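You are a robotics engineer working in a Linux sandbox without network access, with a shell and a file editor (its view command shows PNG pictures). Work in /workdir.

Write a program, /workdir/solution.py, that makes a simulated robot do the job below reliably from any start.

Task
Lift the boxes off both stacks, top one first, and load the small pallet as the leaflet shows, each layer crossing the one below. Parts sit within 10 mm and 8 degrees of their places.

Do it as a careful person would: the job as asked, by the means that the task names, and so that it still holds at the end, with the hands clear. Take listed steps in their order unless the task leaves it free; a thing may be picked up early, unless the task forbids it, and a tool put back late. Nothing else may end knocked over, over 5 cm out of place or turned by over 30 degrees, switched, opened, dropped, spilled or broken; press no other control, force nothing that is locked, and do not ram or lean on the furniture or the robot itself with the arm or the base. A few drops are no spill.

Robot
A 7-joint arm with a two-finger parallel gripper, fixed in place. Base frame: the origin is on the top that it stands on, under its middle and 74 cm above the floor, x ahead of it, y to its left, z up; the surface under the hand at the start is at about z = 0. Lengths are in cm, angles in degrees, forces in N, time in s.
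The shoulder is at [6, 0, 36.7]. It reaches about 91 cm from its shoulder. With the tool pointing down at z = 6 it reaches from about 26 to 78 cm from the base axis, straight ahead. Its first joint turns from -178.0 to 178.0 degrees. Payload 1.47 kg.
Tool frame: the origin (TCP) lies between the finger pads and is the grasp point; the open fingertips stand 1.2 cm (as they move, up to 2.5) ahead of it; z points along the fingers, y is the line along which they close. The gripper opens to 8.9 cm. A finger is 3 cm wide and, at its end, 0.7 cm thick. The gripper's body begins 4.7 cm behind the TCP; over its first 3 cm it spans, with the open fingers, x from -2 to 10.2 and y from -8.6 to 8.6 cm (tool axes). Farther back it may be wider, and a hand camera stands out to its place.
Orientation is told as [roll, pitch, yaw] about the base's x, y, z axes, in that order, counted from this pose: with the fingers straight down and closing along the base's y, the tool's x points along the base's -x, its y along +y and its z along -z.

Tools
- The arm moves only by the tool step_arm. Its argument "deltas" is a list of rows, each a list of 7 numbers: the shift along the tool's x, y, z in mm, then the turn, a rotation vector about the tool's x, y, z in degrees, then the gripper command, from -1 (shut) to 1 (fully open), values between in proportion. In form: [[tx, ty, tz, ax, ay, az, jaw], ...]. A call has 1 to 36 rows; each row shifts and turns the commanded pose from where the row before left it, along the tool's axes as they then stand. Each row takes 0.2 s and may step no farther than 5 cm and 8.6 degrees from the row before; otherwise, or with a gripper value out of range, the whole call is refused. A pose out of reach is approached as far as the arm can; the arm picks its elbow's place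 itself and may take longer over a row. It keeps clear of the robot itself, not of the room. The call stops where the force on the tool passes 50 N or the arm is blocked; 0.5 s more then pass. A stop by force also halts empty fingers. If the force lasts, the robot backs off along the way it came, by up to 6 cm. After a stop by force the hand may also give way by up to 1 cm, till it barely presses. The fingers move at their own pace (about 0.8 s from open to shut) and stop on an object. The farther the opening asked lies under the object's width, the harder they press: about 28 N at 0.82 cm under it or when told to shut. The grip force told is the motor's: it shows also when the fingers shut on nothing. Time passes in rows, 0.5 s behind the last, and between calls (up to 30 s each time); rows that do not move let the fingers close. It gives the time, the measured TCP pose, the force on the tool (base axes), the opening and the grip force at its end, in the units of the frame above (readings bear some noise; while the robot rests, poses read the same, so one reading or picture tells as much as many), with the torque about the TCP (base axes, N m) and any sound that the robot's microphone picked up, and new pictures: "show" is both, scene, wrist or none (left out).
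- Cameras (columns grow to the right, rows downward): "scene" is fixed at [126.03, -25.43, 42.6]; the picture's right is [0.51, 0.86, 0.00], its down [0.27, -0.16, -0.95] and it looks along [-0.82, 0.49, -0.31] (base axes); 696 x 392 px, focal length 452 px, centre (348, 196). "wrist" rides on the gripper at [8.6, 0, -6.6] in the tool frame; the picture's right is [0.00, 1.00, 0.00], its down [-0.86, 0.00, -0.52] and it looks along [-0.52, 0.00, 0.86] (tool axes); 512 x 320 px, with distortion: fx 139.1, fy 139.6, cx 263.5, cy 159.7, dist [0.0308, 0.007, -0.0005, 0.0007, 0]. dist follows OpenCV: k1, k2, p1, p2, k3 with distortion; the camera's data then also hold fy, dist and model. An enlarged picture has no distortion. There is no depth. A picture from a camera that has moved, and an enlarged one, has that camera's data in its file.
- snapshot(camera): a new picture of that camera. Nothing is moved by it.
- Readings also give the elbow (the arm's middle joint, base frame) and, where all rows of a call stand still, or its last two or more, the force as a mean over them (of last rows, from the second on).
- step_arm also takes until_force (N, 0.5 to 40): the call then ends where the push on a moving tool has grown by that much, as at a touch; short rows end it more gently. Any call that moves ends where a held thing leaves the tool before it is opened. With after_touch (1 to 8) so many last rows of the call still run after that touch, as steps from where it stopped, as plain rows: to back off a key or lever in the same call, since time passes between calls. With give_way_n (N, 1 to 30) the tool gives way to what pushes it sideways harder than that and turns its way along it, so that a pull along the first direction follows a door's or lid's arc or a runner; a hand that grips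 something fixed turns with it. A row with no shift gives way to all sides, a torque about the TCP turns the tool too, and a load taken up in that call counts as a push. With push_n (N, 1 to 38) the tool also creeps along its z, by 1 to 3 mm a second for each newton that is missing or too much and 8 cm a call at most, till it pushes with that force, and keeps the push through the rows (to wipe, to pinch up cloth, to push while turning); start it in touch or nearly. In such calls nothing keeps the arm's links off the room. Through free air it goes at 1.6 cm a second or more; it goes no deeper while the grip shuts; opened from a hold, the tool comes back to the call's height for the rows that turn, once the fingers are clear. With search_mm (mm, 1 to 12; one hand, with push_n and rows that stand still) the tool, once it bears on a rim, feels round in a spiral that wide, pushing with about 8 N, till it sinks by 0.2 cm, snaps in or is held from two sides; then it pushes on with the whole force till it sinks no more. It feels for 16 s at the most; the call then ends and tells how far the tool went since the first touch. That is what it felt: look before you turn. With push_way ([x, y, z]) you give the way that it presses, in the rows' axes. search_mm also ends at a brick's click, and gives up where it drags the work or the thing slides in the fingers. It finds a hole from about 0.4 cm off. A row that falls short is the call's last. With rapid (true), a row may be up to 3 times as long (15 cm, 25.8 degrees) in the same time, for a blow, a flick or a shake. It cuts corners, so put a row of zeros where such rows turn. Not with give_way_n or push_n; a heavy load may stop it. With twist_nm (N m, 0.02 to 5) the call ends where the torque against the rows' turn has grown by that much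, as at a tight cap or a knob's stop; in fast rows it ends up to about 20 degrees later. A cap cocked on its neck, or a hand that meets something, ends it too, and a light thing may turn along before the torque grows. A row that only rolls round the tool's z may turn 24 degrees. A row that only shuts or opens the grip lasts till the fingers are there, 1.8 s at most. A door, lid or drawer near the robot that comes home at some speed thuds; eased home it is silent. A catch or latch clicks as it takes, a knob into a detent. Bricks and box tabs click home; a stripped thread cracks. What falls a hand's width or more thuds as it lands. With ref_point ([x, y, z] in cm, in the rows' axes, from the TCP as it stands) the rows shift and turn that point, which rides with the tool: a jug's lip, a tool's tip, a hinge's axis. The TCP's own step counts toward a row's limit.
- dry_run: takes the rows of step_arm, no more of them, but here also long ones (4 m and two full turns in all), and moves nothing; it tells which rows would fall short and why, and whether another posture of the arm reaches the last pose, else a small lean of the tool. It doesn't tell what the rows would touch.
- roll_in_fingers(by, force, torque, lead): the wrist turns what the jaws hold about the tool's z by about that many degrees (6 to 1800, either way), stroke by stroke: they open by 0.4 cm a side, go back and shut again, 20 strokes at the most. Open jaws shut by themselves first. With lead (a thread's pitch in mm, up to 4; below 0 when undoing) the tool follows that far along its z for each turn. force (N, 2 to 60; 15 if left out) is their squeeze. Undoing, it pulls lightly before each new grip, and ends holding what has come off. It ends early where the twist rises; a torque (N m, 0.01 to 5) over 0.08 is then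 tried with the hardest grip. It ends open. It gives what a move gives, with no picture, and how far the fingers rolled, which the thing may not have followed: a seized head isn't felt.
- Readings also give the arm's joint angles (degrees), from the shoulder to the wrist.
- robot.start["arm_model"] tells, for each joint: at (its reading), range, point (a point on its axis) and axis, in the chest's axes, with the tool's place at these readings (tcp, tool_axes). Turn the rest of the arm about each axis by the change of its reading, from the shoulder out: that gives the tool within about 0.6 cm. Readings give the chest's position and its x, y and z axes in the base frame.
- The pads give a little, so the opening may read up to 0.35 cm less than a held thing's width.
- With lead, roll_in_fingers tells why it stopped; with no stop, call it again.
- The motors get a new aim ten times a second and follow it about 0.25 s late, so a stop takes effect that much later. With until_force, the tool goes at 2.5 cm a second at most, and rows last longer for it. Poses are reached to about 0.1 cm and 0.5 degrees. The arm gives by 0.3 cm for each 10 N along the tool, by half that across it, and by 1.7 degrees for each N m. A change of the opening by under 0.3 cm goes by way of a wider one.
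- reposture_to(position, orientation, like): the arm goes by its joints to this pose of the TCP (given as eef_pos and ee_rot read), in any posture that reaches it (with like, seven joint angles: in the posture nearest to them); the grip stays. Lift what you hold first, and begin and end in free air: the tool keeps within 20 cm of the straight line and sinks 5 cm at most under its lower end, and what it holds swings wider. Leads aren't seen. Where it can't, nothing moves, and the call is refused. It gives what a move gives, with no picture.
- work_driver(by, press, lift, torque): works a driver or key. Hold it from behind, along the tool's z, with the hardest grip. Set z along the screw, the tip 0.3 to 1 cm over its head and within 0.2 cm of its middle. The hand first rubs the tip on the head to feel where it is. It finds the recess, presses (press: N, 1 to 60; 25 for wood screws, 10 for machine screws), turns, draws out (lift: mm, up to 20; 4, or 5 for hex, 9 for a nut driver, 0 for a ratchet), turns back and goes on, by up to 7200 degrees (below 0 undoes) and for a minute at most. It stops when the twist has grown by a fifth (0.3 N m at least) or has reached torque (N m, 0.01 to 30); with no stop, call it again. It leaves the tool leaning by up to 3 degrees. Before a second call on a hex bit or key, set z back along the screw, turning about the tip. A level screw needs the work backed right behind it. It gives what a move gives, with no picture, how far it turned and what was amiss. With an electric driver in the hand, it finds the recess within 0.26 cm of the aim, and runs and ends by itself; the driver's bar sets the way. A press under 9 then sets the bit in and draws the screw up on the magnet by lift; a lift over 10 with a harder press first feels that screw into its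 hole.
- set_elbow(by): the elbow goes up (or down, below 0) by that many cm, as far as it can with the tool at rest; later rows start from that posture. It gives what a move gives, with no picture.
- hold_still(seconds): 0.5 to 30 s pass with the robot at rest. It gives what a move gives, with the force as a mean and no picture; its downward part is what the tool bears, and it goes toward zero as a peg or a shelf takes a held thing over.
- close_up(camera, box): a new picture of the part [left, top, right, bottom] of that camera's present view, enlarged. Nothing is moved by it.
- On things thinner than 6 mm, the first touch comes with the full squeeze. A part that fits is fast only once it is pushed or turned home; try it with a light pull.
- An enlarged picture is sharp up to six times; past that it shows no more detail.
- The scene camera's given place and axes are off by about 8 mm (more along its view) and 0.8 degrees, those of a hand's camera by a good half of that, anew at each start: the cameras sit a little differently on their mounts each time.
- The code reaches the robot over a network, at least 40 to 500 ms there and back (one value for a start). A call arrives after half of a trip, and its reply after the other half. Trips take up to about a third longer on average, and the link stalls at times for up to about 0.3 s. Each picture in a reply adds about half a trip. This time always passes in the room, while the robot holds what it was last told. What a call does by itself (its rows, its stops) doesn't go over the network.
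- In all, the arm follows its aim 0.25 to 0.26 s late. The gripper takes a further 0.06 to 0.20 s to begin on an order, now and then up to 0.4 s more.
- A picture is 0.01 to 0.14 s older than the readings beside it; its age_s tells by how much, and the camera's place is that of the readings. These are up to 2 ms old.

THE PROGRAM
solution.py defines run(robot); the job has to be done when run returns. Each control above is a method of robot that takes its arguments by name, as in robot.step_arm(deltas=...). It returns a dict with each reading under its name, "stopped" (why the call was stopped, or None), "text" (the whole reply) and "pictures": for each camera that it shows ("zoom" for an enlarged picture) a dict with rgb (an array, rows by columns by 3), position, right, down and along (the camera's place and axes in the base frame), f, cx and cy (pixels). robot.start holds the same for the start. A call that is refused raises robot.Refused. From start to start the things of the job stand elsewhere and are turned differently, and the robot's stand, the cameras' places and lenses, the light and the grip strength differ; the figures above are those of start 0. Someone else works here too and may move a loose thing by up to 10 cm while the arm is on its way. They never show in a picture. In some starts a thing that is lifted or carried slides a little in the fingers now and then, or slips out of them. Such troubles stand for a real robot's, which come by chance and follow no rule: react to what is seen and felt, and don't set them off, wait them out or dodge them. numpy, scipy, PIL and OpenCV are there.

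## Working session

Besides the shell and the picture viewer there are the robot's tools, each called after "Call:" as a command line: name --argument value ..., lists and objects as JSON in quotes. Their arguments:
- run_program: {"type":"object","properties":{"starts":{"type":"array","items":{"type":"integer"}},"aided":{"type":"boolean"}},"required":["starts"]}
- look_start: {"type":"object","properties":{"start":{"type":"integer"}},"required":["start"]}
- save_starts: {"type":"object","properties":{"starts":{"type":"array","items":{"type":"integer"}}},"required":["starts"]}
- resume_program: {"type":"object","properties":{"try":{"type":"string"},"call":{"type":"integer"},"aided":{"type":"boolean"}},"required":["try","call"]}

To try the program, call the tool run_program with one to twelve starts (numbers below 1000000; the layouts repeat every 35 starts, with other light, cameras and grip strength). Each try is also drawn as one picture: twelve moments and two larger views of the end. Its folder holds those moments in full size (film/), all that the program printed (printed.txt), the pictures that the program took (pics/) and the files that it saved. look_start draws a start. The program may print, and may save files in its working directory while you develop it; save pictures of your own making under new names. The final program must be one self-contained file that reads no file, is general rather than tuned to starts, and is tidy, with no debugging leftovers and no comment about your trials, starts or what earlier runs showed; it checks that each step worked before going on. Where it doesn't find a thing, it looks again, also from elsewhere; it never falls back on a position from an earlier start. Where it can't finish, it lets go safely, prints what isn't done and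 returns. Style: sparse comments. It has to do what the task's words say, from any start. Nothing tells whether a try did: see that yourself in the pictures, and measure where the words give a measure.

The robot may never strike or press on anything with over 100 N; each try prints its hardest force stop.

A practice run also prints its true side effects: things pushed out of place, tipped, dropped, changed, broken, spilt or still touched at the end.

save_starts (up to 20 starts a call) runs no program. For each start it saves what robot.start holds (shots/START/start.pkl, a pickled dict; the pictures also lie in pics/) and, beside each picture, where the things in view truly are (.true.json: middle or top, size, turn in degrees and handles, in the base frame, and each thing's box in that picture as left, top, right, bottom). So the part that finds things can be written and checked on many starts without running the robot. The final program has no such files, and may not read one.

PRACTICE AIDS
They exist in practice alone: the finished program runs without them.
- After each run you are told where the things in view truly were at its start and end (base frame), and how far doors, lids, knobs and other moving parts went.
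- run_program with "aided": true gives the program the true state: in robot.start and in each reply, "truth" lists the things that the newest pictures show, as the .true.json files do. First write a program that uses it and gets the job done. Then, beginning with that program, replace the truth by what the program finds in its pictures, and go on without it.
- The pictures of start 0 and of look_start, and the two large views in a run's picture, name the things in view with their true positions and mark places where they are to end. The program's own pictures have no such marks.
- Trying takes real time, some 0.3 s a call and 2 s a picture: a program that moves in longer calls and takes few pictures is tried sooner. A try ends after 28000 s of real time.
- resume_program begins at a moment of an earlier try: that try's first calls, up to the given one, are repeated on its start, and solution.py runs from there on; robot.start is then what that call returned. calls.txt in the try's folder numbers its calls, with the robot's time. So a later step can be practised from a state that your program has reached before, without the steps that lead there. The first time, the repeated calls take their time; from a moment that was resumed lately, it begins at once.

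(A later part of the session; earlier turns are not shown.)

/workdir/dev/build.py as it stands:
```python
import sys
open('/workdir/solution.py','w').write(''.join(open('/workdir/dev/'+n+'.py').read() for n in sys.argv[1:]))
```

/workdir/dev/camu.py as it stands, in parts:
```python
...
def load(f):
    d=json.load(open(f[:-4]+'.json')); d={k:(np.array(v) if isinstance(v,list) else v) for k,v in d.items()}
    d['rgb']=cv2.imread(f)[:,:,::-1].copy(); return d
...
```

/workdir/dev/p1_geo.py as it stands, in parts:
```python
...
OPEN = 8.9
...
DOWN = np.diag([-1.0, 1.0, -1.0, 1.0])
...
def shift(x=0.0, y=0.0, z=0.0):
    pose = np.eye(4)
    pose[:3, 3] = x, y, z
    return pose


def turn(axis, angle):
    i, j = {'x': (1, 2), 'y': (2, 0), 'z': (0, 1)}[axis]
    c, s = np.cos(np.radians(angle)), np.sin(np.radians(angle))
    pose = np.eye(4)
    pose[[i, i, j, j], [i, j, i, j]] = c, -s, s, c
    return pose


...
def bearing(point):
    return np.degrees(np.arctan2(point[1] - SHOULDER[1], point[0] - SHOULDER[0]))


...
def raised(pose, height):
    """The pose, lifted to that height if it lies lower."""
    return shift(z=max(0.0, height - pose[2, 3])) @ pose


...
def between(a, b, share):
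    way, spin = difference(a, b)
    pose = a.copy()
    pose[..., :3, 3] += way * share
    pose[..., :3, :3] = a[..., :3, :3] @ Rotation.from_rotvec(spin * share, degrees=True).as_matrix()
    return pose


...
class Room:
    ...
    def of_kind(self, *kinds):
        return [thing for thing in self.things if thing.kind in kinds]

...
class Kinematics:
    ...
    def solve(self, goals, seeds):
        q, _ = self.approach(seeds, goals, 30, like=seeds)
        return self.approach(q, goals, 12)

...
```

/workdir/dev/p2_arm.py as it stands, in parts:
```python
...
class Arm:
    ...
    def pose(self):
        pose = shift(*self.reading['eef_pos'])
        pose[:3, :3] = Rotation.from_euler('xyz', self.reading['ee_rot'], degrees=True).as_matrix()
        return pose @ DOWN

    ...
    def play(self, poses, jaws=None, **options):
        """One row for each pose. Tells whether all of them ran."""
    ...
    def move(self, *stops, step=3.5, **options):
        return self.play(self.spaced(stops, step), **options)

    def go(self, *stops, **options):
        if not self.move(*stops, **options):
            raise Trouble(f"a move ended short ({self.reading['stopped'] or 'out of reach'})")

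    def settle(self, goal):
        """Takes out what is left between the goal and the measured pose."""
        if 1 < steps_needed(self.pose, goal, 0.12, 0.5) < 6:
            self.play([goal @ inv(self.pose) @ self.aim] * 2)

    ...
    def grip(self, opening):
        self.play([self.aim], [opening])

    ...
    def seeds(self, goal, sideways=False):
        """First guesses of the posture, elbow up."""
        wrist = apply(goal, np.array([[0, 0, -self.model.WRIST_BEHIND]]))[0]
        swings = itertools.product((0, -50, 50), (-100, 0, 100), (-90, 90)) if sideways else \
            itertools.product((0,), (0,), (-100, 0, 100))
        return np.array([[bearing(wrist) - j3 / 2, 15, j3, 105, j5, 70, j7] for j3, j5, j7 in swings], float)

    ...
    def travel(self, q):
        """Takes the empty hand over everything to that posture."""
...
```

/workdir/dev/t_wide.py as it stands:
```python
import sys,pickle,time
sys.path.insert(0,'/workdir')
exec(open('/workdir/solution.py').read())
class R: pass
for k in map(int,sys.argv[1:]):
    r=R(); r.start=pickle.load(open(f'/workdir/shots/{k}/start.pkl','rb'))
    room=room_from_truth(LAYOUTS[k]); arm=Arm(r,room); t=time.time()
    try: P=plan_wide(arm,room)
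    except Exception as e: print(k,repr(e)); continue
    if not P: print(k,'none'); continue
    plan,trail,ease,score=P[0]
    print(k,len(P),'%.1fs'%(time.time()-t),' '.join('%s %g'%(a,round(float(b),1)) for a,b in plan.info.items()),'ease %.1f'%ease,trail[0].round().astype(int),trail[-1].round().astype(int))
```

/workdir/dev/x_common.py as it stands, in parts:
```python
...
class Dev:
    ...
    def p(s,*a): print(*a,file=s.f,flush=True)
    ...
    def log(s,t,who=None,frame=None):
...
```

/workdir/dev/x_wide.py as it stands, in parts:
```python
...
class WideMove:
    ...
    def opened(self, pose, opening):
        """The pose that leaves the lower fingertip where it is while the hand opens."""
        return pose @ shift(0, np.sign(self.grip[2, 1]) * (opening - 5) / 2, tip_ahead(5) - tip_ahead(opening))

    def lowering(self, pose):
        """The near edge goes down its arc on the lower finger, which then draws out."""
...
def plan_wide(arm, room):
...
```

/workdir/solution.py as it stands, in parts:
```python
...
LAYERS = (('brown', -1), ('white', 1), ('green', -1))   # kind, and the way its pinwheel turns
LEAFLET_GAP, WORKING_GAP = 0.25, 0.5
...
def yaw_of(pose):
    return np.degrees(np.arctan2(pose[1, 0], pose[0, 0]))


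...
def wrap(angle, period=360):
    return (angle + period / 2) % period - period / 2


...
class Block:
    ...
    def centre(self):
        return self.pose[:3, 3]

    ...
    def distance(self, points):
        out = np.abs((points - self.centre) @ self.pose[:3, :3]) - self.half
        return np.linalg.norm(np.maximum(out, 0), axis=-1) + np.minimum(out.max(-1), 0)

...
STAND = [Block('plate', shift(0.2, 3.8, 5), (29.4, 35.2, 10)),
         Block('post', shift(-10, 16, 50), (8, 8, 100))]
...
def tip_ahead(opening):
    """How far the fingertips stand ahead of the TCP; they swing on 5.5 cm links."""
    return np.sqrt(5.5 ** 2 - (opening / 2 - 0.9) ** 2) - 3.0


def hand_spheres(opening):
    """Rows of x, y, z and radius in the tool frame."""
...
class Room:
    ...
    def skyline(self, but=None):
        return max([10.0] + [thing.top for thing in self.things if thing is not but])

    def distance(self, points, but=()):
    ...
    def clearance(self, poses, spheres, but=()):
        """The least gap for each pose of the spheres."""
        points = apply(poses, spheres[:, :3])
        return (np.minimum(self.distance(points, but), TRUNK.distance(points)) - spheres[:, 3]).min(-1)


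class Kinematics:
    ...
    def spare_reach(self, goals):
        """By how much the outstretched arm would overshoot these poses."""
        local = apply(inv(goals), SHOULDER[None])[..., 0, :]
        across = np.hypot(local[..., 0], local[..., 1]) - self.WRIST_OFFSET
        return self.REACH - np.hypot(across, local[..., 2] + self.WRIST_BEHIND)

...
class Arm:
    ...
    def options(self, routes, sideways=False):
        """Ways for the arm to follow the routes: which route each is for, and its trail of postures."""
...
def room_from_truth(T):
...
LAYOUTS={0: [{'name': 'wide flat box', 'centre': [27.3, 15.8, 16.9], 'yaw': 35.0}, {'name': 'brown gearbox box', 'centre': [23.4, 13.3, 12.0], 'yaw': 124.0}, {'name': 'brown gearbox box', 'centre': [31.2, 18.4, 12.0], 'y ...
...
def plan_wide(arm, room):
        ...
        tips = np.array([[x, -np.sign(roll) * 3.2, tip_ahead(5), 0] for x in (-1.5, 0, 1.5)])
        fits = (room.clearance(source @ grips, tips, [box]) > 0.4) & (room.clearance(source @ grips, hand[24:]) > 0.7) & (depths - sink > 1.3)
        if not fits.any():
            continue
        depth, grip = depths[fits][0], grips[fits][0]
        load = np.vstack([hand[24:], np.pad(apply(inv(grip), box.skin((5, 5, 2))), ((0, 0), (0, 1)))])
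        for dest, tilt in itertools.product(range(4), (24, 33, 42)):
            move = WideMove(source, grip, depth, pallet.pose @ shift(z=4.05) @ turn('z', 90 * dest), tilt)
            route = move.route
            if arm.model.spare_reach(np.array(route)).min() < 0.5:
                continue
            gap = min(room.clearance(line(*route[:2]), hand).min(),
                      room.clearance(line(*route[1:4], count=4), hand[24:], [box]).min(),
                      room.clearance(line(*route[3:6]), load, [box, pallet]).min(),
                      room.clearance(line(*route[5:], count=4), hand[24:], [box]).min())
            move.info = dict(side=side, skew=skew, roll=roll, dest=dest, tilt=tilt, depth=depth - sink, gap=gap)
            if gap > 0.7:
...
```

```bash
cd /workdir; sed -e 's/            route = move.route/            route = move.route\n            if (side-dest)%2: continue/' solution.py > tmp/sol_par.py; sed -e 's#/workdir/solution.py#/workdir/tmp/sol_par.py#' dev/t_wide.py > tmp/t_par.py; python3 tmp/t_par.py 1 3 4 5 7 9 16 17 18 19 21 22 24 25 30 33
```

```text
1 42 0.4s side 3 skew -38 roll 90 dest 3 tilt 42 depth 1.7 gap 1.9 ease 2.1 [-14   0   2 164 -62  98  76] [ -9  12   3 133 -41  84  35]
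3 21 0.4s side 1 skew 38 roll 90 dest 1 tilt 42 depth 1.7 gap 2.8 ease 4.4 [-56  63  -8  59 -38 139  52] [-47  61  -9  50  -3 127 107]
4 108 0.6s side 1 skew 38 roll 90 dest 1 tilt 33 depth 1.7 gap 2.6 ease 4.2 [-16  61   5  63 -46 139  57] [ -6  65   4  46  -5 134 111]
5 102 0.6s side 1 skew 20 roll -90 dest 1 tilt 33 depth 2.1 gap 3.1 ease 4.1 [  -6   65  -25   59  -20  141 -129] [  5  58 -29  62  25 126 -79]
7 IndexError('list index out of range')
9 42 0.4s side 3 skew -38 roll 90 dest 3 tilt 33 depth 1.7 gap 2 ease 2.2 [ 33   0   1 163 -61  98  76] [ 38  11   4 139 -45  86  46]
16 34 0.3s side 1 skew -38 roll -90 dest 3 tilt 24 depth 1.7 gap 1.7 ease 3.6 [  2  58  -6  68  42 139 -61] [  66   50   49   97  -53  125 -112]
17 170 0.6s side 1 skew 38 roll -90 dest 1 tilt 24 depth 1.7 gap 2.2 ease 5.1 [-19  15 -23 143  41 111 -79] [-11  57 -10  66  41 123 -47]
18 IndexError('list index out of range')
19 289 0.7s side 3 skew 20 roll 90 dest 1 tilt 24 depth 2.1 gap 2.7 ease 3.6 [ 59  56   6  69 -27 143  72] [  6  49 -38  89  61 117 122]
21 88 0.5s side 3 skew -38 roll 90 dest 3 tilt 42 depth 1.7 gap 2.6 ease 4.0 [-14   9  -1 151 -49 103  75] [-10  12   5 133 -41  84  35]
22 23 0.3s side 3 skew 38 roll 90 dest 3 tilt 24 depth 1.7 gap 0.8 ease 1.2 [ 64  63  14  57 -44 147  64] [ 37  32  17 113 -75  89  72]
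24 61 0.5s side 0 skew 0 roll 90 dest 0 tilt 42 depth 1.5 gap 1.6 ease 3.1 [-144   33   -2  111   55  113  117] [-121  -17   24  160   63   66  128]
25 40 0.4s side 1 skew -38 roll 90 dest 3 tilt 33 depth 1.7 gap 1.2 ease 3.2 [  6  62 -12  60  49 143 121] [ 76  53  43  82 -49 124  58]
30 72 0.4s side 2 skew 0 roll -90 dest 2 tilt 33 depth 1.5 gap 1.7 ease 6.3 [  67   30    3  117  -46  115 -112] [  69   56    4   58  -20  121 -108]
33 90 0.4s side 3 skew 20 roll 90 dest 3 tilt 33 depth 2.1 gap 0.9 ease 2.2 [  1  66  31  58 -39 154  83] [-38  39  44 105 -73  98  69]
```

```bash
cd /workdir; cat > dev/x_wide_run.py <<'E'

def do_wide(d):
    arm, room = d.arm, d.room
    m, trail, ease, score = plan_wide(arm, room)[0]
    d.p(m.info, ease, trail[0], trail[-1])
    rest = m.rest
    arm.travel(trail[0]); d.log('travel')
    arm.go(m.before); arm.settle(m.before); d.log('pre')
    arm.move(m.take, step=1, until_force=8); d.log('in')
    arm.grip(0); d.log('shut', 'wide', m.source)
    arm.go(shift(z=1.5) @ m.take, step=0.5); arm.play([arm.aim] * 3); d.log('lift', 'wide', m.source)
    arm.go(m.lifted, m.over, step=2.5); arm.play([arm.aim] * 3); d.log('over', 'wide', rest)
    arm.go(shift(z=2.5) @ m.land, step=2.5)
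    arm.move(shift(z=-1) @ m.land, step=0.3, until_force=1.5); d.log('land', 'wide', rest)
    os_ = np.linspace(arm.opening, OPEN, 9)[1:]
    arm.play([m.opened(arm.aim, o) for o in os_], list(os_)); d.log('open', 'wide', rest)
    *arc, out = m.lowering(arm.aim)
    arm.move(*arc, step=0.7, until_force=6); d.log('low', 'wide', rest)
    arm.go(out, step=0.6); d.log('out', 'wide', rest)
    arm.go(raised(out, 22)); d.log('up')
    room.of_kind('wide')[0].pose = rest
    return m

def run(robot):
    d = Dev(robot); arm, room = d.arm, d.room
    m = do_wide(d); rest = m.rest
    top = shift(*rest[:2, 3], 8.1 + 1.2) @ turn('z', bearing(rest[:3, 3]) + 180) @ DOWN
    q, miss = arm.model.solve(top[None] @ shift(z=-2), arm.seeds(top)[1:2])
    arm.travel(q[0])
    arm.move(top @ shift(z=1), step=0.3, until_force=5); d.log('touch', 'wide', rest)
    for k, (dx, dy, a) in enumerate([(1, 0, 0), (0, 1, 0), (0, 0, 5), (-1, -1, -5)]):
        goal = shift(*(rest[:3, :3] @ [dx, dy, 0])) @ arm.aim @ turn('z', -a)
        arm.play([between(arm.aim, goal, s) for s in np.linspace(0, 1, 8)] + [goal] * 2, push_n=8); arm.aim = shift(z=arm.pose[2, 3] - arm.aim[2, 3]) @ arm.aim
        d.log(f'drag {dx} {dy} {a}', 'wide', rest)
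    arm.go(raised(arm.aim, 20)); d.log('end', 'wide', rest)
E
python3 dev/build.py p1_geo p2_arm truthroom x_layouts x_common x_wide x_wide_run
```

```text
(no output)
```

Call:
run_program --starts '[1]' --aided true

```text
start 1: the program ran to its end; ended at 56 s after 36 calls; force stops 0; side effects: none; picture: runs/013_start1/film.png
truly, at the start (base frame, cm): wide flat box middle [7.4, -38.3, 16.9], turned -3.0 degrees; brown gearbox box middle [2.8, -37.9, 12.0], turned 86.0 degrees; brown gearbox box middle [12.1, -38.6, 12.0], turned 85.0 degrees; brown gearbox box middle [56.1, -22.4, 12.0], turned -43.0 degrees; brown gearbox box middle [53.5, -40.5, 12.0], turned -61.0 degrees; white coupling box middle [2.7, -37.7, 7.2], turned 86.0 degrees; white coupling box middle [12.1, -38.4, 7.2], turned 86.0 degrees; white coupling box middle [56.4, -22.5, 7.2], turned -43.0 degrees; white coupling box middle [53.3, -40.4, 7.2], turned -62.0 degrees; green filter box middle [2.7, -37.9, 2.4], turned 85.0 degrees; green filter box middle [12.2, -38.8, 2.4], turned 85.0 degrees; green filter box middle [56.3, -22.6, 2.4], turned -43.0 degrees; green filter box middle [53.3, -40.2, 2.4], turned -60.0 degrees; small pallet middle [32.0, -28.0, 1.6], turned 0.0 degrees; pallet load leaflet middle [53.1, 3.2, 13.3], turned 4.0 degrees
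truly, at the end (base frame, cm): wide flat box middle [31.9, -27.5, 5.6], turned 90.0 degrees; brown gearbox box middle [2.8, -37.9, 12.0], turned 86.0 degrees; brown gearbox box middle [12.1, -38.6, 12.0], turned 85.0 degrees; brown gearbox box middle [56.1, -22.4, 12.0], turned -43.0 degrees; brown gearbox box middle [53.5, -40.5, 12.0], turned -61.0 degrees; white coupling box middle [2.7, -37.7, 7.2], turned 86.0 degrees; white coupling box middle [12.1, -38.4, 7.2], turned 86.0 degrees; white coupling box middle [56.4, -22.5, 7.2], turned -43.0 degrees; white coupling box middle [53.3, -40.4, 7.2], turned -62.0 degrees; green filter box middle [2.7, -37.9, 2.4], turned 85.0 degrees; green filter box middle [12.2, -38.8, 2.4], turned 85.0 degrees; green filter box middle [56.3, -22.6, 2.4], turned -43.0 degrees; green filter box middle [53.3, -40.2, 2.4], turned -60.0 degrees; small pallet middle [32.1, -28.1, 1.6], turned 0.0 degrees; pallet load leaflet middle [53.1, 3.2, 13.3], turned 4.0 degrees
```

```bash
cd /workdir; cut -c1-210 runs/013_start1/log.txt
```

```text
{'side': 0, 'skew': 0, 'roll': -90, 'dest': 1, 'tilt': 24, 'depth': np.float64(1.5999999999999992), 'gap': np.float64(3.1500000000000004)} 5.1579367995327114 [-114.14   43.45  -31.05  100.68   60.58  130.34  -6
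travel 5.6 [-7.37, -37.53, 27.95] [-90.0, -0.1, 87.2] q [-115, 43, -30, 100, 60, 130, -69] F [0.0, 0.5, 0.3] T [0.03, -0.01, -0.04] o 8.87 0.2  
pre 8.2 [-7.29, -37.57, 16.92] [-90.0, -0.1, 86.7] q [-118, 58, -26, 95, 61, 124, -77] F [0.0, 0.2, -0.1] T [0.0, 0.0, -0.01] o 8.87 0.0  
in 10.7 [-2.68, -37.74, 16.83] [-90.0, -0.1, 86.7] q [-113, 54, -25, 103, 63, 120, -78] F [0.5, 0.6, -0.1] T [0.02, 0.0, 0.0] o 8.87 0.1  
shut 12.8 [-2.71, -37.77, 16.84] [-90.1, 0.0, 87.0] q [-113, 54, -25, 103, 63, 120, -78] F [-0.2, -0.5, 0.6] T [0.01, -0.02, 0.01] o 4.93 20.3  
       wide flat box [ 0. -0.  0.] 0.0 tilt 0 [14.3, 19.4]
lift 15.8 [-2.77, -37.73, 18.3] [-89.9, -0.1, 87.0] q [-113, 52, -26, 104, 62, 121, -77] F [0.3, 0.7, -2.4] T [0.01, 0.28, 0.02] o 4.93 20.6  
       wide flat box [-0.11  0.09  1.4 ] 0.0 tilt 0 [15.7, 20.8]
over 21.5 [32.06, -35.56, 25.36] [-65.9, 0.2, 179.9] q [-65, 51, -4, 67, 27, 124, -68] F [0.8, 0.5, -2.6] T [-0.26, 0.01, 0.0] o 4.93 20.2  
       wide flat box [ 1.7  -0.1  15.55] 0.0 tilt 24 [15.0, 27.4]
land 26.4 [32.0, -35.56, 13.35] [-66.2, 0.1, 180.0] q [-65, 63, -4, 66, 25, 114, -72] F [-0.1, 0.5, -2.9] T [-0.23, 0.04, -0.02] o 4.93 20.0 stopped in row 12: the force on the tool changed by as much as was as
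       wide flat box [1.7  0.   3.55] 0.0 tilt 24 [3.1, 15.4]
open 28.8 [31.92, -33.74, 14.81] [-65.9, 0.0, 179.8] q [-64, 57, -4, 74, 26, 112, -73] F [0.8, -1.1, -0.7] T [-0.03, 0.02, -0.03] o 8.88 0.9  
       wide flat box [2.2  0.1  3.55] 0.0 tilt 24 [3.1, 15.3]
low 32.3 [31.98, -35.3, 8.6] [-66.0, -0.1, 179.8] q [-65, 69, -3, 63, 25, 111, -73] F [-2.0, 0.9, 1.4] T [0.0, 0.06, -0.01] o 8.81 0.0  
       wide flat box [0.8  0.   0.65] 0.0 tilt 4 [3.1, 9.4]
out 34.5 [31.97, -38.34, 8.52] [-66.0, 0.0, 179.8] q [-67, 78, -2, 46, 25, 119, -70] F [-0.4, -0.2, 0.2] T [0.02, -0.01, -0.01] o 8.83 0.0  
       wide flat box [ 0.5   0.   -0.05] 0.0 tilt 0 [3.1, 8.1]
up 36.4 [32.0, -38.27, 21.96] [-65.9, 0.0, 179.8] q [-68, 61, -2, 55, 26, 126, -67] F [-0.8, 0.1, -0.2] T [0.0, 0.02, 0.0] o 8.83 0.3  
touch 43.1 [31.99, -27.94, 9.31] [0.0, 0.0, 132.9] q [-45, 14, -2, 147, 1, 19, -1] F [-1.8, -0.6, 0.0] T [0.01, 0.0, 0.05] o 8.88 0.9 stopped in row 10: the force on the tool changed by as much as was asked; th
       wide flat box [ 0.5   0.   -0.05] 0.0 tilt 0 [3.1, 8.1]
drag 1 0 0 45.8 [32.18, -27.37, 9.23] [0.4, 0.4, 132.9] q [-44, 14, -2, 148, 0, 18, 1] F [-2.0, -4.0, 9.5] T [-0.07, 0.25, 0.05] o 8.97 2.2  
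       wide flat box [ 0.6   0.   -0.05] 0.0 tilt 0 [3.1, 8.1]
drag 0 1 0 48.6 [31.39, -27.18, 9.25] [-0.3, 0.4, 132.8] q [-46, 13, -1, 150, 2, 17, -1] F [4.4, -1.4, 6.8] T [0.16, -0.09, -0.06] o 8.92 2.0  
       wide flat box [ 0.7   0.4  -0.05] 0.0 tilt 0 [3.1, 8.1]
drag 0 0 5 51.3 [31.27, -27.17, 9.27] [-0.2, 0.3, 137.6] q [-46, 13, 0, 150, 1, 18, -6] F [2.3, -1.6, 7.6] T [0.09, -0.02, -0.15] o 8.92 1.3  
       wide flat box [ 0.7   0.4  -0.05] 0.0 tilt 0 [3.1, 8.1]
drag -1 -1 -5 54.1 [31.97, -27.91, 9.22] [-0.2, 0.0, 133.0] q [-45, 14, -2, 147, 2, 19, -2] F [-2.2, 2.4, 8.4] T [0.03, 0.06, 0.07] o 8.96 1.9  
       wide flat box [ 0.5   0.1  -0.05] 0.0 tilt 0 [3.1, 8.1]
end 55.8 [32.01, -28.04, 19.71] [-0.2, 0.1, 132.9] q [-44, -4, -3, 145, 0, 39, 0] F [-0.1, -0.5, 1.0] T [0.01, 0.0, -0.01] o 8.85 0.1  
       wide flat box [ 0.5   0.1  -0.05] 0.0 tilt 0 [3.1, 8.1]
```

```bash
cd /workdir; cat > dev/x_cart.py <<'E'

def slot(pallet, layer, index, gap=WORKING_GAP):
    hand = LAYERS[layer][1]
    return pallet.pose @ turn('z', 90 * index) @ shift(hand * (5.6 + gap) / 2, (13 + gap) / 2, 8.95 + 4.8 * layer)

def carton_grips():
    """Ways to take a carton from above: the tool's pose as it shuts and as it then holds, and a cost."""
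    takes, holds, costs, info = [], [], [], []
    for offset, flip, pitch, roll in itertools.product((0, -1.8, 1.8, -3, 3, -4.5, 4.5), (0, 180), (0, -15, 15, -30, 30, -45, 45),
                                                       (0, -8, 8, -16, 16, -24, 24, -32, 32)):
        sin, cos = np.sin(np.radians(abs(roll))), np.cos(np.radians(roll))
        near = min(max(3.2, (5.6 * sin + 1.5) / cos), 4.1 - 1.5 * np.sin(np.radians(abs(pitch))))
        width = 5.6 * cos + near * sin
        lean = turn('y', pitch) @ turn('z', flip) @ DOWN
        tips = shift(offset, -np.sign(roll) * 2.8, 2.4 - near) @ turn('x', roll) @ shift(0, np.sign(roll) * width / 2)
        if near * cos - 5.6 * sin < 0.45:
            continue
        takes.append(tips @ lean @ shift(z=-tip_ahead(width)))
        holds.append(shift(offset, 0, 2.4 - near) @ lean @ shift(z=-tip_ahead(5.6)))
        costs.append(abs(offset) / 2 + (pitch / 22) ** 2 + abs(pitch) / 30 + abs(roll) / 3)
        info.append((offset, flip, pitch, roll))
    return np.array(takes), np.array(holds), np.array(costs), info

def carry_height(room, box, start, end):
    """How high the middle of the carton has to pass over what lies along its way."""
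    way = np.linspace(start[:2, 3], end[:2, 3], 12)
    near = [thing.top for thing in room.things + STAND[:1] if thing is not box and
            thing.distance(np.pad(way, ((0, 0), (0, 1)), constant_values=thing.centre[2])).min() < 9]
    return max(near + [start[2, 3] - 2.4, end[2, 3] - 2.4]) + 4.9

def within_reach(arm, pose):
    inward = shift(*(-turn('z', bearing(pose[:3, 3]))[:3, 0]))
    for _ in range(15):
        if arm.model.spare_reach(pose) < 1:
            pose = inward @ pose
    return pose

def plan_carton(arm, room, boxes, places):
    takes, holds, costs, info = carton_grips()
    hand, narrow = hand_spheres(OPEN), hand_spheres(7.6)
    ends = [place @ turn('z', end) for place in places for end in (0, 180)]
    put_costs = []
    for end in ends:
        gap = np.minimum(room.clearance(end @ holds, narrow[:24], [t for t in room.things if t.top < end[2, 3]]) + 0.4, room.clearance(end @ holds, narrow[24:]))
        spare = arm.model.spare_reach(shift(z=7) @ end @ holds)
        put_costs.append(np.where((gap > 0.7) & (spare > 0.5), 3 * np.maximum(0, 1.5 - gap) + np.maximum(0, 2.5 - spare), np.inf))
    put_costs = np.array(put_costs)
    choices = []
    for box in boxes:
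        poses = box.pose @ takes
        below = [t for t in room.things if t.top < box.centre[2]]
        gap = np.min([np.minimum(room.clearance(poses @ shift(z=-back), hand_spheres(8.2)[:24], [box] + below) + 0.4,
                                 room.clearance(poses @ shift(z=-back), hand[24:])) for back in (0, 4, 8)], 0)
        spare = arm.model.spare_reach(poses)
        cost = costs + np.where((gap > 0.6) & (spare > 0.3), 3 * np.maximum(0, 1.5 - gap) + np.maximum(0, 2 - spare), np.inf)
        inboard = (poses[:, :3, 0] @ turn('z', bearing(box.centre))[:3, 0] < -0.5)
        for e, end in enumerate(ends):
            twist = abs(wrap(yaw_of(end) - bearing(end[:3, 3]) - yaw_of(box.pose) + bearing(box.centre)))
            total = cost + put_costs[e] + twist / 120 + inboard
            choices += [(total[g], box, g, end, gap[g], spare[g]) for g in np.argsort(total)[:12] if total[g] < np.inf]
    choices.sort(key=lambda c: c[0])
    for first in range(0, len(choices), 30):
        batch = choices[first:first + 30]
        routes = []
        for _, box, g, end, *_ in batch:
            take, put, height = box.pose @ takes[g], end @ holds[g], carry_height(room, box, box.pose, end)
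            before = take @ shift(z=-8.5)
            routes.append([within_reach(arm, raised(before, room.skyline() + 4)), before, take, within_reach(arm, shift(z=height - box.centre[2]) @ take),
                           shift(z=height - end[2, 3]) @ put, put, put @ shift(z=-8)])
        which, trails = arm.options(routes)
        if not len(which):
            continue
        ease = np.array([arm.model.ease(trail[None], room, hand[32:], [batch[i][1]])[0] for i, trail in zip(which, trails)])
        score = np.array([batch[i][0] for i in which]) + np.maximum(0, 3 - ease) + np.abs(trails[..., 6]).max(1) / 200
        for k in np.argsort(score):
            if ease[k] > 0.5:
                total, box, g, end, gap, spare = batch[which[k]]
                yield dict(box=box, take=takes[g], hold=holds[g], end=end, route=routes[which[k]], trail=trails[k], info=info[g], ease=ease[k], gap=gap, spare=spare, total=total)
E
cat > dev/t_cart.py <<'E'
import sys,pickle,time
exec(open('/workdir/solution.py').read())
class R: pass
for k in map(int,sys.argv[1:]):
    r=R(); r.start=pickle.load(open(f'/workdir/shots/{k}/start.pkl','rb'))
    room=room_from_truth(LAYOUTS[k]); arm=Arm(r,room); t=time.time()
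    pal=room.of_kind('pallet')[0]; room.of_kind('wide')[0].pose=pal.pose@shift(z=4.05)
    out=[]
    for layer,(kind,_) in enumerate(LAYERS):
        boxes=room.of_kind(kind); places=[slot(pal,layer,i) for i in range(4)]
        while boxes:
            p=next(plan_carton(arm,room,boxes,places),None)
            if p is None: out.append(kind+' NONE %d'%len(boxes)); break
            b=p['box']; rr=np.hypot(b.centre[0]-6,b.centre[1])
            if p['info'][2] or p['info'][3] or p['ease']<2: out.append('%s r%.0f o%g p%d R%d e%.1f g%.1f s%.1f'%(kind[0],rr,p['info'][0],p['info'][2],p['info'][3],p['ease'],p['gap'],p['spare']))
            boxes.remove(b); b.pose=p['end']; places=[s for s in places if np.linalg.norm(s[:3,3]-b.centre)>1]
    print(k,'%.0fs'%(time.time()-t),' | '.join(out),flush=True)
E
python3 dev/build.py p1_geo p2_arm truthroom x_layouts x_common x_wide x_cart; (python3 dev/t_cart.py $(seq 0 2 34) > tmp/a.txt & python3 dev/t_cart.py $(seq 1 2 34) > tmp/b.txt; wait); sort -n tmp/a.txt tmp/b.txt
```

```text
0 6s b r22 o1.8 p15 R0 e0.6 g3.3 s48.3 | b r77 o1.8 p0 R16 e4.2 g3.6 s2.2 | w r22 o1.8 p15 R0 e0.5 g2.0 s48.1 | w r77 o1.8 p0 R16 e4.2 g2.6 s2.0 | w r64 o-4.5 p0 R-8 e3.8 g0.7 s3.2 | g r77 o0 p15 R16 e3.0 g1.8 s1.8 | g r22 o1.8 p0 R8 e0.8 g1.1 s45.6 | g r64 o-4.5 p15 R-16 e2.4 g1.4 s2.1
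1 6s 
2 6s b r23 o0 p15 R0 e2.6 g3.1 s42.3 | b r75 o-1.8 p0 R8 e4.2 g3.6 s1.0 | w r23 o1.8 p0 R0 e0.5 g3.6 s47.6 | w r75 o-1.8 p0 R8 e4.2 g3.6 s0.8 | w r31 o-1.8 p-30 R0 e2.4 g0.9 s31.1 | g r31 o-4.5 p-15 R0 e2.9 g1.8 s33.4 | g r23 o1.8 p0 R-8 e1.0 g2.4 s45.8 | g r75 o-3 p0 R8 e3.1 g2.4 s0.4
3 6s g r55 o-3 p15 R0 e3.0 g1.9 s12.9
4 6s 
5 6s b r29 o0 p0 R0 e1.4 g1.5 s43.7 | b r26 o3 p-15 R0 e2.5 g1.9 s42.6 | w r25 o3 p-15 R0 e2.3 g1.9 s42.8 | g r26 o3 p-15 R0 e2.5 g1.9 s41.5
6 6s b r27 o0 p15 R0 e3.8 g3.3 s39.1 | b r82 o3 p0 R24 e3.3 g3.0 s0.3 | w r27 o1.8 p0 R0 e1.9 g3.6 s43.7 | w r82 o1.8 p0 R32 e1.8 g3.1 s2.5 | g r27 o0 p15 R0 e3.8 g2.4 s38.2 | g r68 o3 p0 R0 e0.7 g2.7 s2.6 | green NONE 1
7 6s b r25 o0 p-15 R0 e1.4 g1.6 s40.7 | brown NONE 1 | w r25 o0 p-15 R16 e0.5 g0.9 s38.3 | white NONE 1 | g r25 o-3 p-15 R24 e1.4 g1.1 s32.6 | green NONE 1
8 6s b r22 o-1.8 p-15 R0 e1.5 g1.5 s41.1 | b r23 o3 p-15 R0 e1.4 g1.9 s45.3 | w r57 o0 p15 R0 e3.0 g2.1 s11.6 | w r22 o-1.8 p-15 R0 e1.5 g1.7 s41.2 | w r23 o3 p-15 R0 e1.3 g1.9 s45.4 | g r57 o0 p15 R0 e3.1 g1.5 s11.0 | g r22 o-1.8 p-15 R0 e1.5 g1.7 s40.0 | g r23 o3 p-15 R0 e1.4 g1.9 s44.0
9 6s w r38 o-3 p0 R0 e2.0 g1.5 s31.0 | g r39 o-3 p0 R0 e1.9 g1.9 s29.8
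10 6s b r24 o3 p-15 R0 e1.6 g1.9 s45.0 | w r29 o0 p-15 R0 e4.2 g1.7 s37.8 | w r23 o-1.8 p-15 R0 e1.5 g3.3 s40.6 | g r29 o0 p-15 R0 e4.3 g1.8 s36.7 | g r48 o-3 p-15 R0 e1.9 g1.7 s16.0 | g r24 o3 p-15 R0 e1.6 g1.9 s43.8
11 5s b r26 o0 p15 R0 e3.1 g1.6 s41.1 | b r20 o1.8 p15 R0 e1.5 g3.3 s44.4 | b r83 o1.8 p15 R24 e3.5 g3.1 s0.8 | w r20 o0 p15 R0 e1.2 g1.7 s45.9 | w r26 o-1.8 p0 R0 e0.7 g1.1 s47.0 | w r83 o1.8 p0 R32 e3.3 g3.1 s0.8 | g r20 o0 p15 R0 e1.2 g1.8 s44.9 | g r26 o-1.8 p0 R0 e0.6 g1.2 s45.7 | green NONE 1
12 6s b r25 o-1.8 p-15 R0 e1.5 g3.3 s38.4 | w r27 o0 p-15 R0 e1.4 g1.8 s38.6 | white NONE 1 | g r49 o0 p0 R0 e0.8 g2.5 s22.7 | g r28 o-1.8 p0 R16 e3.1 g1.3 s38.7 | green NONE 1
13 6s b r27 o0 p-15 R0 e3.7 g1.5 s39.4 | b r80 o-3 p-15 R0 e3.5 g3.3 s1.5 | b r22 o-1.8 p-15 R0 e1.5 g3.3 s41.2 | w r27 o0 p-15 R0 e3.6 g1.7 s39.5 | w r80 o-3 p-15 R0 e3.5 g3.3 s1.4 | w r22 o-1.8 p-15 R0 e1.5 g3.3 s41.4 | g r27 o0 p-15 R0 e3.7 g1.8 s38.3 | g r22 o-1.8 p-15 R0 e1.5 g2.4 s40.3 | g r80 o-3 p-15 R0 e3.5 g2.4 s0.9
14 6s b r22 o-1.8 p-15 R0 e1.5 g3.3 s42.4 | w r27 o0 p0 R0 e1.5 g1.7 s44.8 | white NONE 1 | g r53 o0 p15 R0 e3.1 g2.4 s17.1 | g r28 o-1.8 p0 R16 e3.2 g1.2 s37.1 | green NONE 1
15 6s b r21 o-1.8 p-15 R0 e1.5 g1.5 s42.2 | b r23 o3 p-15 R0 e1.5 g1.9 s45.2 | w r23 o0 p-15 R0 e1.4 g1.7 s42.5 | w r21 o3 p-15 R0 e0.6 g1.9 s47.2 | g r21 o-1.8 p-15 R0 e1.5 g1.8 s41.2 | g r24 o3 p-15 R0 e1.5 g1.5 s43.8
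16 6s b r78 o1.8 p0 R16 e4.2 g3.6 s2.0 | w r28 o0 p-15 R0 e4.2 g1.7 s37.3 | w r77 o1.8 p0 R16 e4.2 g3.6 s1.8 | w r31 o1.8 p0 R-16 e1.6 g1.3 s45.1 | g r28 o0 p-15 R0 e4.3 g1.8 s36.4 | g r78 o1.8 p0 R16 e4.2 g2.2 s1.1 | g r32 o1.8 p0 R-16 e1.5 g1.1 s43.3
17 6s b r28 o0 p0 R0 e1.6 g3.6 s44.8 | b r80 o3 p15 R0 e3.5 g3.3 s1.0 | w r28 o0 p15 R0 e4.3 g3.3 s37.8 | w r80 o3 p15 R0 e3.5 g3.3 s1.0 | g r28 o0 p15 R0 e4.2 g1.8 s36.7 | g r80 o3 p15 R0 e0.8 g2.4 s0.4
18 6s b r74 o1.8 p0 R8 e4.2 g3.6 s2.0 | w r74 o0 p0 R8 e6.8 g3.6 s2.3 | w r53 o4.5 p15 R0 e2.7 g1.0 s10.2 | w r33 o-4.5 p0 R-8 e2.4 g0.8 s34.7 | g r74 o0 p0 R8 e7.1 g2.4 s1.6 | g r53 o1.8 p0 R-16 e3.8 g0.9 s12.2 | g r34 o3 p0 R-16 e3.0 g0.7 s40.6
19 6s b r26 o0 p15 R0 e3.6 g1.6 s39.7 | b r23 o1.8 p15 R0 e1.5 g3.3 s40.7 | w r27 o0 p15 R0 e3.6 g1.7 s39.5 | w r23 o1.8 p15 R0 e1.5 g3.3 s40.4 | g r26 o0 p15 R0 e2.8 g1.8 s38.8 | g r23 o1.8 p15 R0 e1.5 g2.2 s39.7
20 6s b r28 o0 p-15 R0 e4.1 g1.5 s38.5 | b r24 o3 p-15 R0 e1.9 g1.9 s44.0 | w r24 o-1.8 p0 R0 e0.9 g3.6 s46.4 | g r28 o0 p-15 R0 e4.1 g1.8 s37.4 | g r24 o-1.8 p0 R0 e1.0 g2.7 s44.7
21 6s 
22 6s b r28 o0 p0 R0 e1.9 g3.6 s44.2 | b r82 o1.8 p15 R24 e3.5 g3.1 s2.0 | w r82 o1.8 p15 R24 e3.5 g3.1 s1.7 | g r28 o0 p0 R0 e1.8 g2.7 s42.6 | green NONE 1
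23 5s b r22 o1.8 p15 R0 e1.5 g3.3 s45.3 | b r81 o1.8 p30 R8 e2.4 g2.4 s2.0 | w r22 o0 p15 R0 e1.3 g2.3 s46.3 | w r64 o-3 p0 R8 e4.2 g1.3 s4.2 | w r81 o1.8 p30 R8 e2.4 g2.4 s1.6 | g r64 o-4.5 p-15 R0 e4.1 g1.4 s5.6 | g r22 o1.8 p0 R16 e2.4 g2.2 s42.0 | g r81 o3 p15 R16 e1.2 g1.8 s1.0
24 6s g r47 o1.8 p0 R-8 e2.8 g1.7 s21.2
25 5s b r81 o1.8 p30 R0 e2.4 g2.3 s2.3 | w r81 o1.8 p30 R0 e2.4 g2.3 s1.4 | g r81 o1.8 p30 R0 e2.4 g2.0 s0.6
26 6s b r26 o0 p-15 R0 e1.4 g1.6 s40.6 | b r22 o3 p-15 R0 e1.1 g1.9 s46.2 | w r25 o-1.8 p-15 R0 e3.0 g1.7 s39.0 | w r22 o-1.8 p-15 R0 e1.5 g3.3 s41.6 | g r22 o0 p-15 R0 e1.4 g1.8 s42.1 | g r26 o3 p-15 R0 e1.4 g1.9 s42.0
27 5s b r27 o0 p15 R0 e2.4 g1.5 s43.6 | b r82 o0 p-30 R0 e2.7 g2.3 s2.1 | brown NONE 1 | w r82 o0 p-30 R0 e3.7 g2.3 s1.6 | w r27 o1.8 p0 R16 e2.6 g1.2 s37.7 | white NONE 1 | g r82 o-4.5 p-15 R0 e3.1 g2.4 s0.7 | g r27 o4.5 p0 R16 e0.8 g0.6 s36.4 | green NONE 1
28 6s b r72 o0 p15 R0 e6.2 g3.3 s2.1 | b r21 o-3 p-15 R0 e0.7 g3.3 s48.2 | b r82 o1.8 p0 R-24 e3.3 g3.0 s0.5 | w r71 o-4.5 p0 R-8 e2.7 g1.9 s3.1 | w r82 o1.8 p0 R-32 e3.3 g3.1 s2.5 | white NONE 1 | g r71 o-3 p-15 R-8 e2.7 g2.1 s0.5 | g r30 o0 p-15 R16 e3.5 g1.0 s33.0 | green NONE 2
29 6s b r82 o-1.8 p0 R-32 e3.3 g3.1 s2.5 | w r82 o-1.8 p0 R-32 e3.3 g3.1 s1.8 | g r27 o0 p15 R0 e2.4 g1.4 s37.9 | green NONE 1
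30 6s 
31 6s b r27 o0 p0 R0 e1.6 g1.5 s45.0 | b r25 o3 p-15 R0 e2.1 g1.9 s43.4 | w r25 o0 p-15 R0 e3.2 g1.6 s40.5 | w r27 o3 p-15 R0 e2.9 g1.9 s41.3 | g r28 o0 p0 R0 e1.6 g1.8 s43.2 | g r25 o3 p-15 R0 e2.1 g1.9 s42.3
32 5s b r77 o0 p-15 R8 e4.9 g3.3 s1.3 | brown NONE 1 | w r77 o0 p-15 R8 e4.9 g3.3 s1.1 | w r20 o-4.5 p-45 R0 e2.0 g1.6 s40.5 | w r30 o3 p15 R16 e1.9 g0.8 s33.4 | g r56 o0 p15 R0 e2.8 g1.5 s8.8 | g r77 o0 p-15 R8 e3.4 g2.1 s0.6 | g r30 o4.5 p30 R0 e1.5 g1.0 s34.6 | green NONE 1
33 6s b r28 o0 p0 R0 e1.8 g1.6 s44.4 | b r25 o0 p15 R0 e3.2 g3.3 s40.5 | b r82 o-1.8 p-30 R0 e2.4 g2.3 s2.1 | w r25 o0 p15 R0 e3.3 g1.7 s40.3 | w r28 o0 p15 R0 e4.3 g3.3 s37.8 | w r82 o-1.8 p-30 R0 e2.4 g2.3 s1.7 | g r25 o0 p15 R0 e3.2 g1.9 s39.6 | g r28 o0 p15 R0 e4.2 g2.4 s37.2 | green NONE 1
34 5s b r83 o-1.8 p-30 R0 e2.4 g2.3 s2.9 | w r28 o1.8 p0 R0 e1.9 g3.3 s43.6 | w r83 o-1.8 p-30 R0 e2.4 g2.3 s2.4 | g r28 o-3 p15 R0 e2.7 g1.9 s41.2 | green NONE 1
```

```bash
cd /workdir; cat > tmp/dbg2.py <<'E'
import sys,pickle,time
src=open('/workdir/solution.py').read()
src=src.replace("        inboard = (poses","""        if DBG:
            print(' box',box.centre,'r %.1f'%np.hypot(box.centre[0]-6,box.centre[1]),'axis rel %.0f'%wrap(yaw_of(box.pose)-bearing(box.centre),180),'ok',np.isfinite(cost).sum(),'ok with put',np.isfinite(cost+put_costs.min(0)).sum(),'best spare w gap %.1f'%spare[gap>.6].max(initial=-99), info[np.argmax(np.where(gap>.6,spare,-99))])
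        inboard = (poses""")
src=src.replace("        if not len(which):\n            continue\n","        if DBG: print('  batch',len(batch),len(which))\n        if not len(which):\n            continue\n")
src=src.replace("        for k in np.argsort(score):\n","        if DBG:\n            k=np.argmax(ease); e=[arm.model.ease(trails[k][None,j:j+1], room, hand[32:], [batch[which[k]][1]])[0] for j in range(trails.shape[1])]; print('   ease',ease.max(),info[batch[which[k]][2]],np.argmin(e),len(e),trails[k][np.argmin(e)].round())\n        for k in np.argsort(score):\n")
exec(src)
class R: pass
for k in map(int,sys.argv[1:]):
    r=R(); r.start=pickle.load(open(f'/workdir/shots/{k}/start.pkl','rb'))
    room=room_from_truth(LAYOUTS[k]); arm=Arm(r,room); t=time.time()
    pal=room.of_kind('pallet')[0]; room.of_kind('wide')[0].pose=pal.pose@shift(z=4.05)
    for layer,(kind,_) in enumerate(LAYERS):
        boxes=room.of_kind(kind); places=[slot(pal,layer,i) for i in range(4)]
        while boxes:
            DBG=False
            p=next(plan_carton(arm,room,boxes,places),None)
            if p is None:
                DBG=True; print(k,kind); next(plan_carton(arm,room,boxes,places),None)
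                for b in boxes: b.pose=places.pop()
                break
            b=p['box']
            boxes.remove(b); b.pose=p['end']; places=[s for s in places if np.linalg.norm(s[:3,3]-b.centre)>1]
E
(python3 tmp/dbg2.py 6 7 11 12 14 22 > tmp/a.txt & python3 tmp/dbg2.py 27 28 29 32 33 34 > tmp/b.txt; wait); cat tmp/a.txt tmp/b.txt
```

```text
6 green
 box [86.8 14.5  2.4] r 82.1 axis rel 87 ok 14 ok with put 12 best spare w gap 1.3 (4.5, 0, 0, 32)
  batch 12 18
   ease -5.9057339177112755 (4.5, 180, 0, 32) 10 48 [ 6. 81.  1. 46. -3. 20. 91.]
7 brown
 box [ 19.3 -19.4  12. ] r 23.5 axis rel 5 ok 475 ok with put 230 best spare w gap 57.9 (1.8, 0, 30, -24)
  batch 24 18
   ease -0.3379941600421592 (3, 0, -15, 0) 14 36 [-32. -34. -10. 169.  -3.  59.  12.]
7 white
 box [ 19.2 -19.3   7.2] r 23.4 axis rel 5 ok 470 ok with put 205 best spare w gap 56.2 (4.5, 0, 15, -16)
  batch 24 36
   ease -2.210560482949358 (3, 0, -15, 0) 14 32 [-31. -42. -12. 165.  -9.  72.   1.]
7 green
 box [ 19.3 -19.4   2.4] r 23.5 axis rel 4 ok 365 ok with put 176 best spare w gap 51.8 (1.8, 0, 15, 16)
  batch 24 23
   ease -1.2175017357479412 (3, 0, -15, 8) 20 47 [-29. -41. -14. 155. -13.  82.  18.]
11 green
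 box [ 70.1 -53.5   2.4] r 83.5 axis rel 69 ok 2 ok with put 2 best spare w gap 0.8 (4.5, 0, 0, 32)
  batch 2 3
   ease -1.029475221810257 (4.5, 0, 0, 32) 10 47 [-46.  85.  13.  38. -41.  31. -47.]
12 white
 box [ 14.7 -23.2   7.2] r 24.8 axis rel -4 ok 488 ok with put 240 best spare w gap 56.1 (4.5, 0, 15, -16)
  batch 24 37
   ease -0.43193368479471417 (-1.8, 0, 0, 0) 28 34 [-65. -75.  70. 154.  65.  85.  94.]
14 white
 box [ 19.3 -17.    7.2] r 21.6 axis rel -28 ok 384 ok with put 152 best spare w gap 55.1 (0, 0, 30, 8)
  batch 24 32
   ease 0.2594734640790213 (1.8, 0, 0, 24) 12 35 [-26. -34.  -6. 161. -19.  73.  59.]
22 green
 box [86.1 16.1  2.4] r 81.7 axis rel 74 ok 22 ok with put 13 best spare w gap 2.4 (4.5, 0, 0, 32)
  batch 13 19
   ease -0.568364075080642 (1.8, 0, 30, 24) 10 39 [  -0.   88.   16.   34.   22.   37. -110.]
27 brown
 box [23.  -5.4 12. ] r 17.8 axis rel 81 ok 495 ok with put 184 best spare w gap 58.1 (0, 0, 0, -8)
  batch 24 14
   ease -0.12495187886684678 (3, 180, 15, 0) 5 35 [ 29. -29. -34. 177. -43.  45. -27.]
27 white
 box [23.  -5.2  7.2] r 17.8 axis rel 80 ok 454 ok with put 183 best spare w gap 56.8 (0, 0, 0, -8)
  batch 24 14
   ease -0.09892710636985957 (3, 180, 15, 0) 8 40 [ 30. -30. -34. 176. -43.  46. -27.]
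27 green
 box [22.9 -5.4  2.4] r 17.7 axis rel 80 ok 291 ok with put 129 best spare w gap 53.0 (3, 0, 0, -8)
  batch 24 19
   ease 0.1844889349256995 (-3, 0, 15, 16) 18 46 [-16. -43.   4. 157.  -8.  85. 104.]
28 white
 box [25.8 -6.4  7.2] r 20.8 axis rel -84 ok 565 ok with put 205 best spare w gap 55.8 (0, 0, 15, -16)
  batch 24 38
   ease 0.12310357053693233 (3, 180, 15, 0) 8 32 [ 31. -28. -37. 175. -50.  43. -38.]
28 green
 box [87.6 -7.1  2.4] r 81.9 axis rel -80 ok 12 ok with put 10 best spare w gap 2.0 (4.5, 180, 0, -32)
  batch 10 20
   ease -4.2568328280150824 (4.5, 0, 0, -32) 10 48 [ 2. 79. -7. 50. 25. 20. 66.]
29 green
 box [87.3 13.6  2.4] r 82.4 axis rel -88 ok 14 ok with put 12 best spare w gap 0.9 (1.8, 0, 0, -32)
  batch 12 18
   ease -0.711422902114994 (4.5, 0, 0, -32) 10 48 [ 19.  85. -15.  41.  22.  24.  83.]
32 brown
 box [25.6  6.  12. ] r 20.5 axis rel 85 ok 604 ok with put 224 best spare w gap 58.3 (1.8, 0, -15, -16)
  batch 24 28
   ease -0.16989415970639354 (-3, 180, 15, 0) 5 36 [ 50. -30. -38. 177. -54.  42. -41.]
32 white
 box [25.5  6.1  7.2] r 20.4 axis rel 85 ok 555 ok with put 215 best spare w gap 55.6 (-1.8, 0, -15, -16)
  batch 24 27
   ease -0.18870305534608744 (-3, 180, 15, 0) 8 41 [ 50. -31. -38. 177. -53.  44. -41.]
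32 green
 box [25.5  6.   2.4] r 20.4 axis rel 84 ok 407 ok with put 180 best spare w gap 52.4 (-1.8, 0, -15, -16)
  batch 24 12
   ease -0.15562436086478892 (-3, 180, 15, 0) 13 47 [ 50. -36. -37. 177. -51.  49. -42.]
33 green
 box [ 68.6 -52.8   2.4] r 81.9 axis rel 31 ok 64 ok with put 20 best spare w gap 5.5 (-4.5, 0, -30, -16)
  batch 12 33
   ease -0.3248422726163662 (-3, 0, -15, -16) 10 35 [-31.  82. -23.  42.  23.  38. 141.]
34 green
 box [87.6 14.5  2.4] r 82.9 axis rel 11 ok 61 ok with put 19 best spare w gap 5.5 (-4.5, 0, -45, 24)
  batch 12 33
   ease -1.947316912689848 (-3, 0, -30, 8) 10 46 [ 12.  78.  -9.  50.  44.  29. 139.]
```

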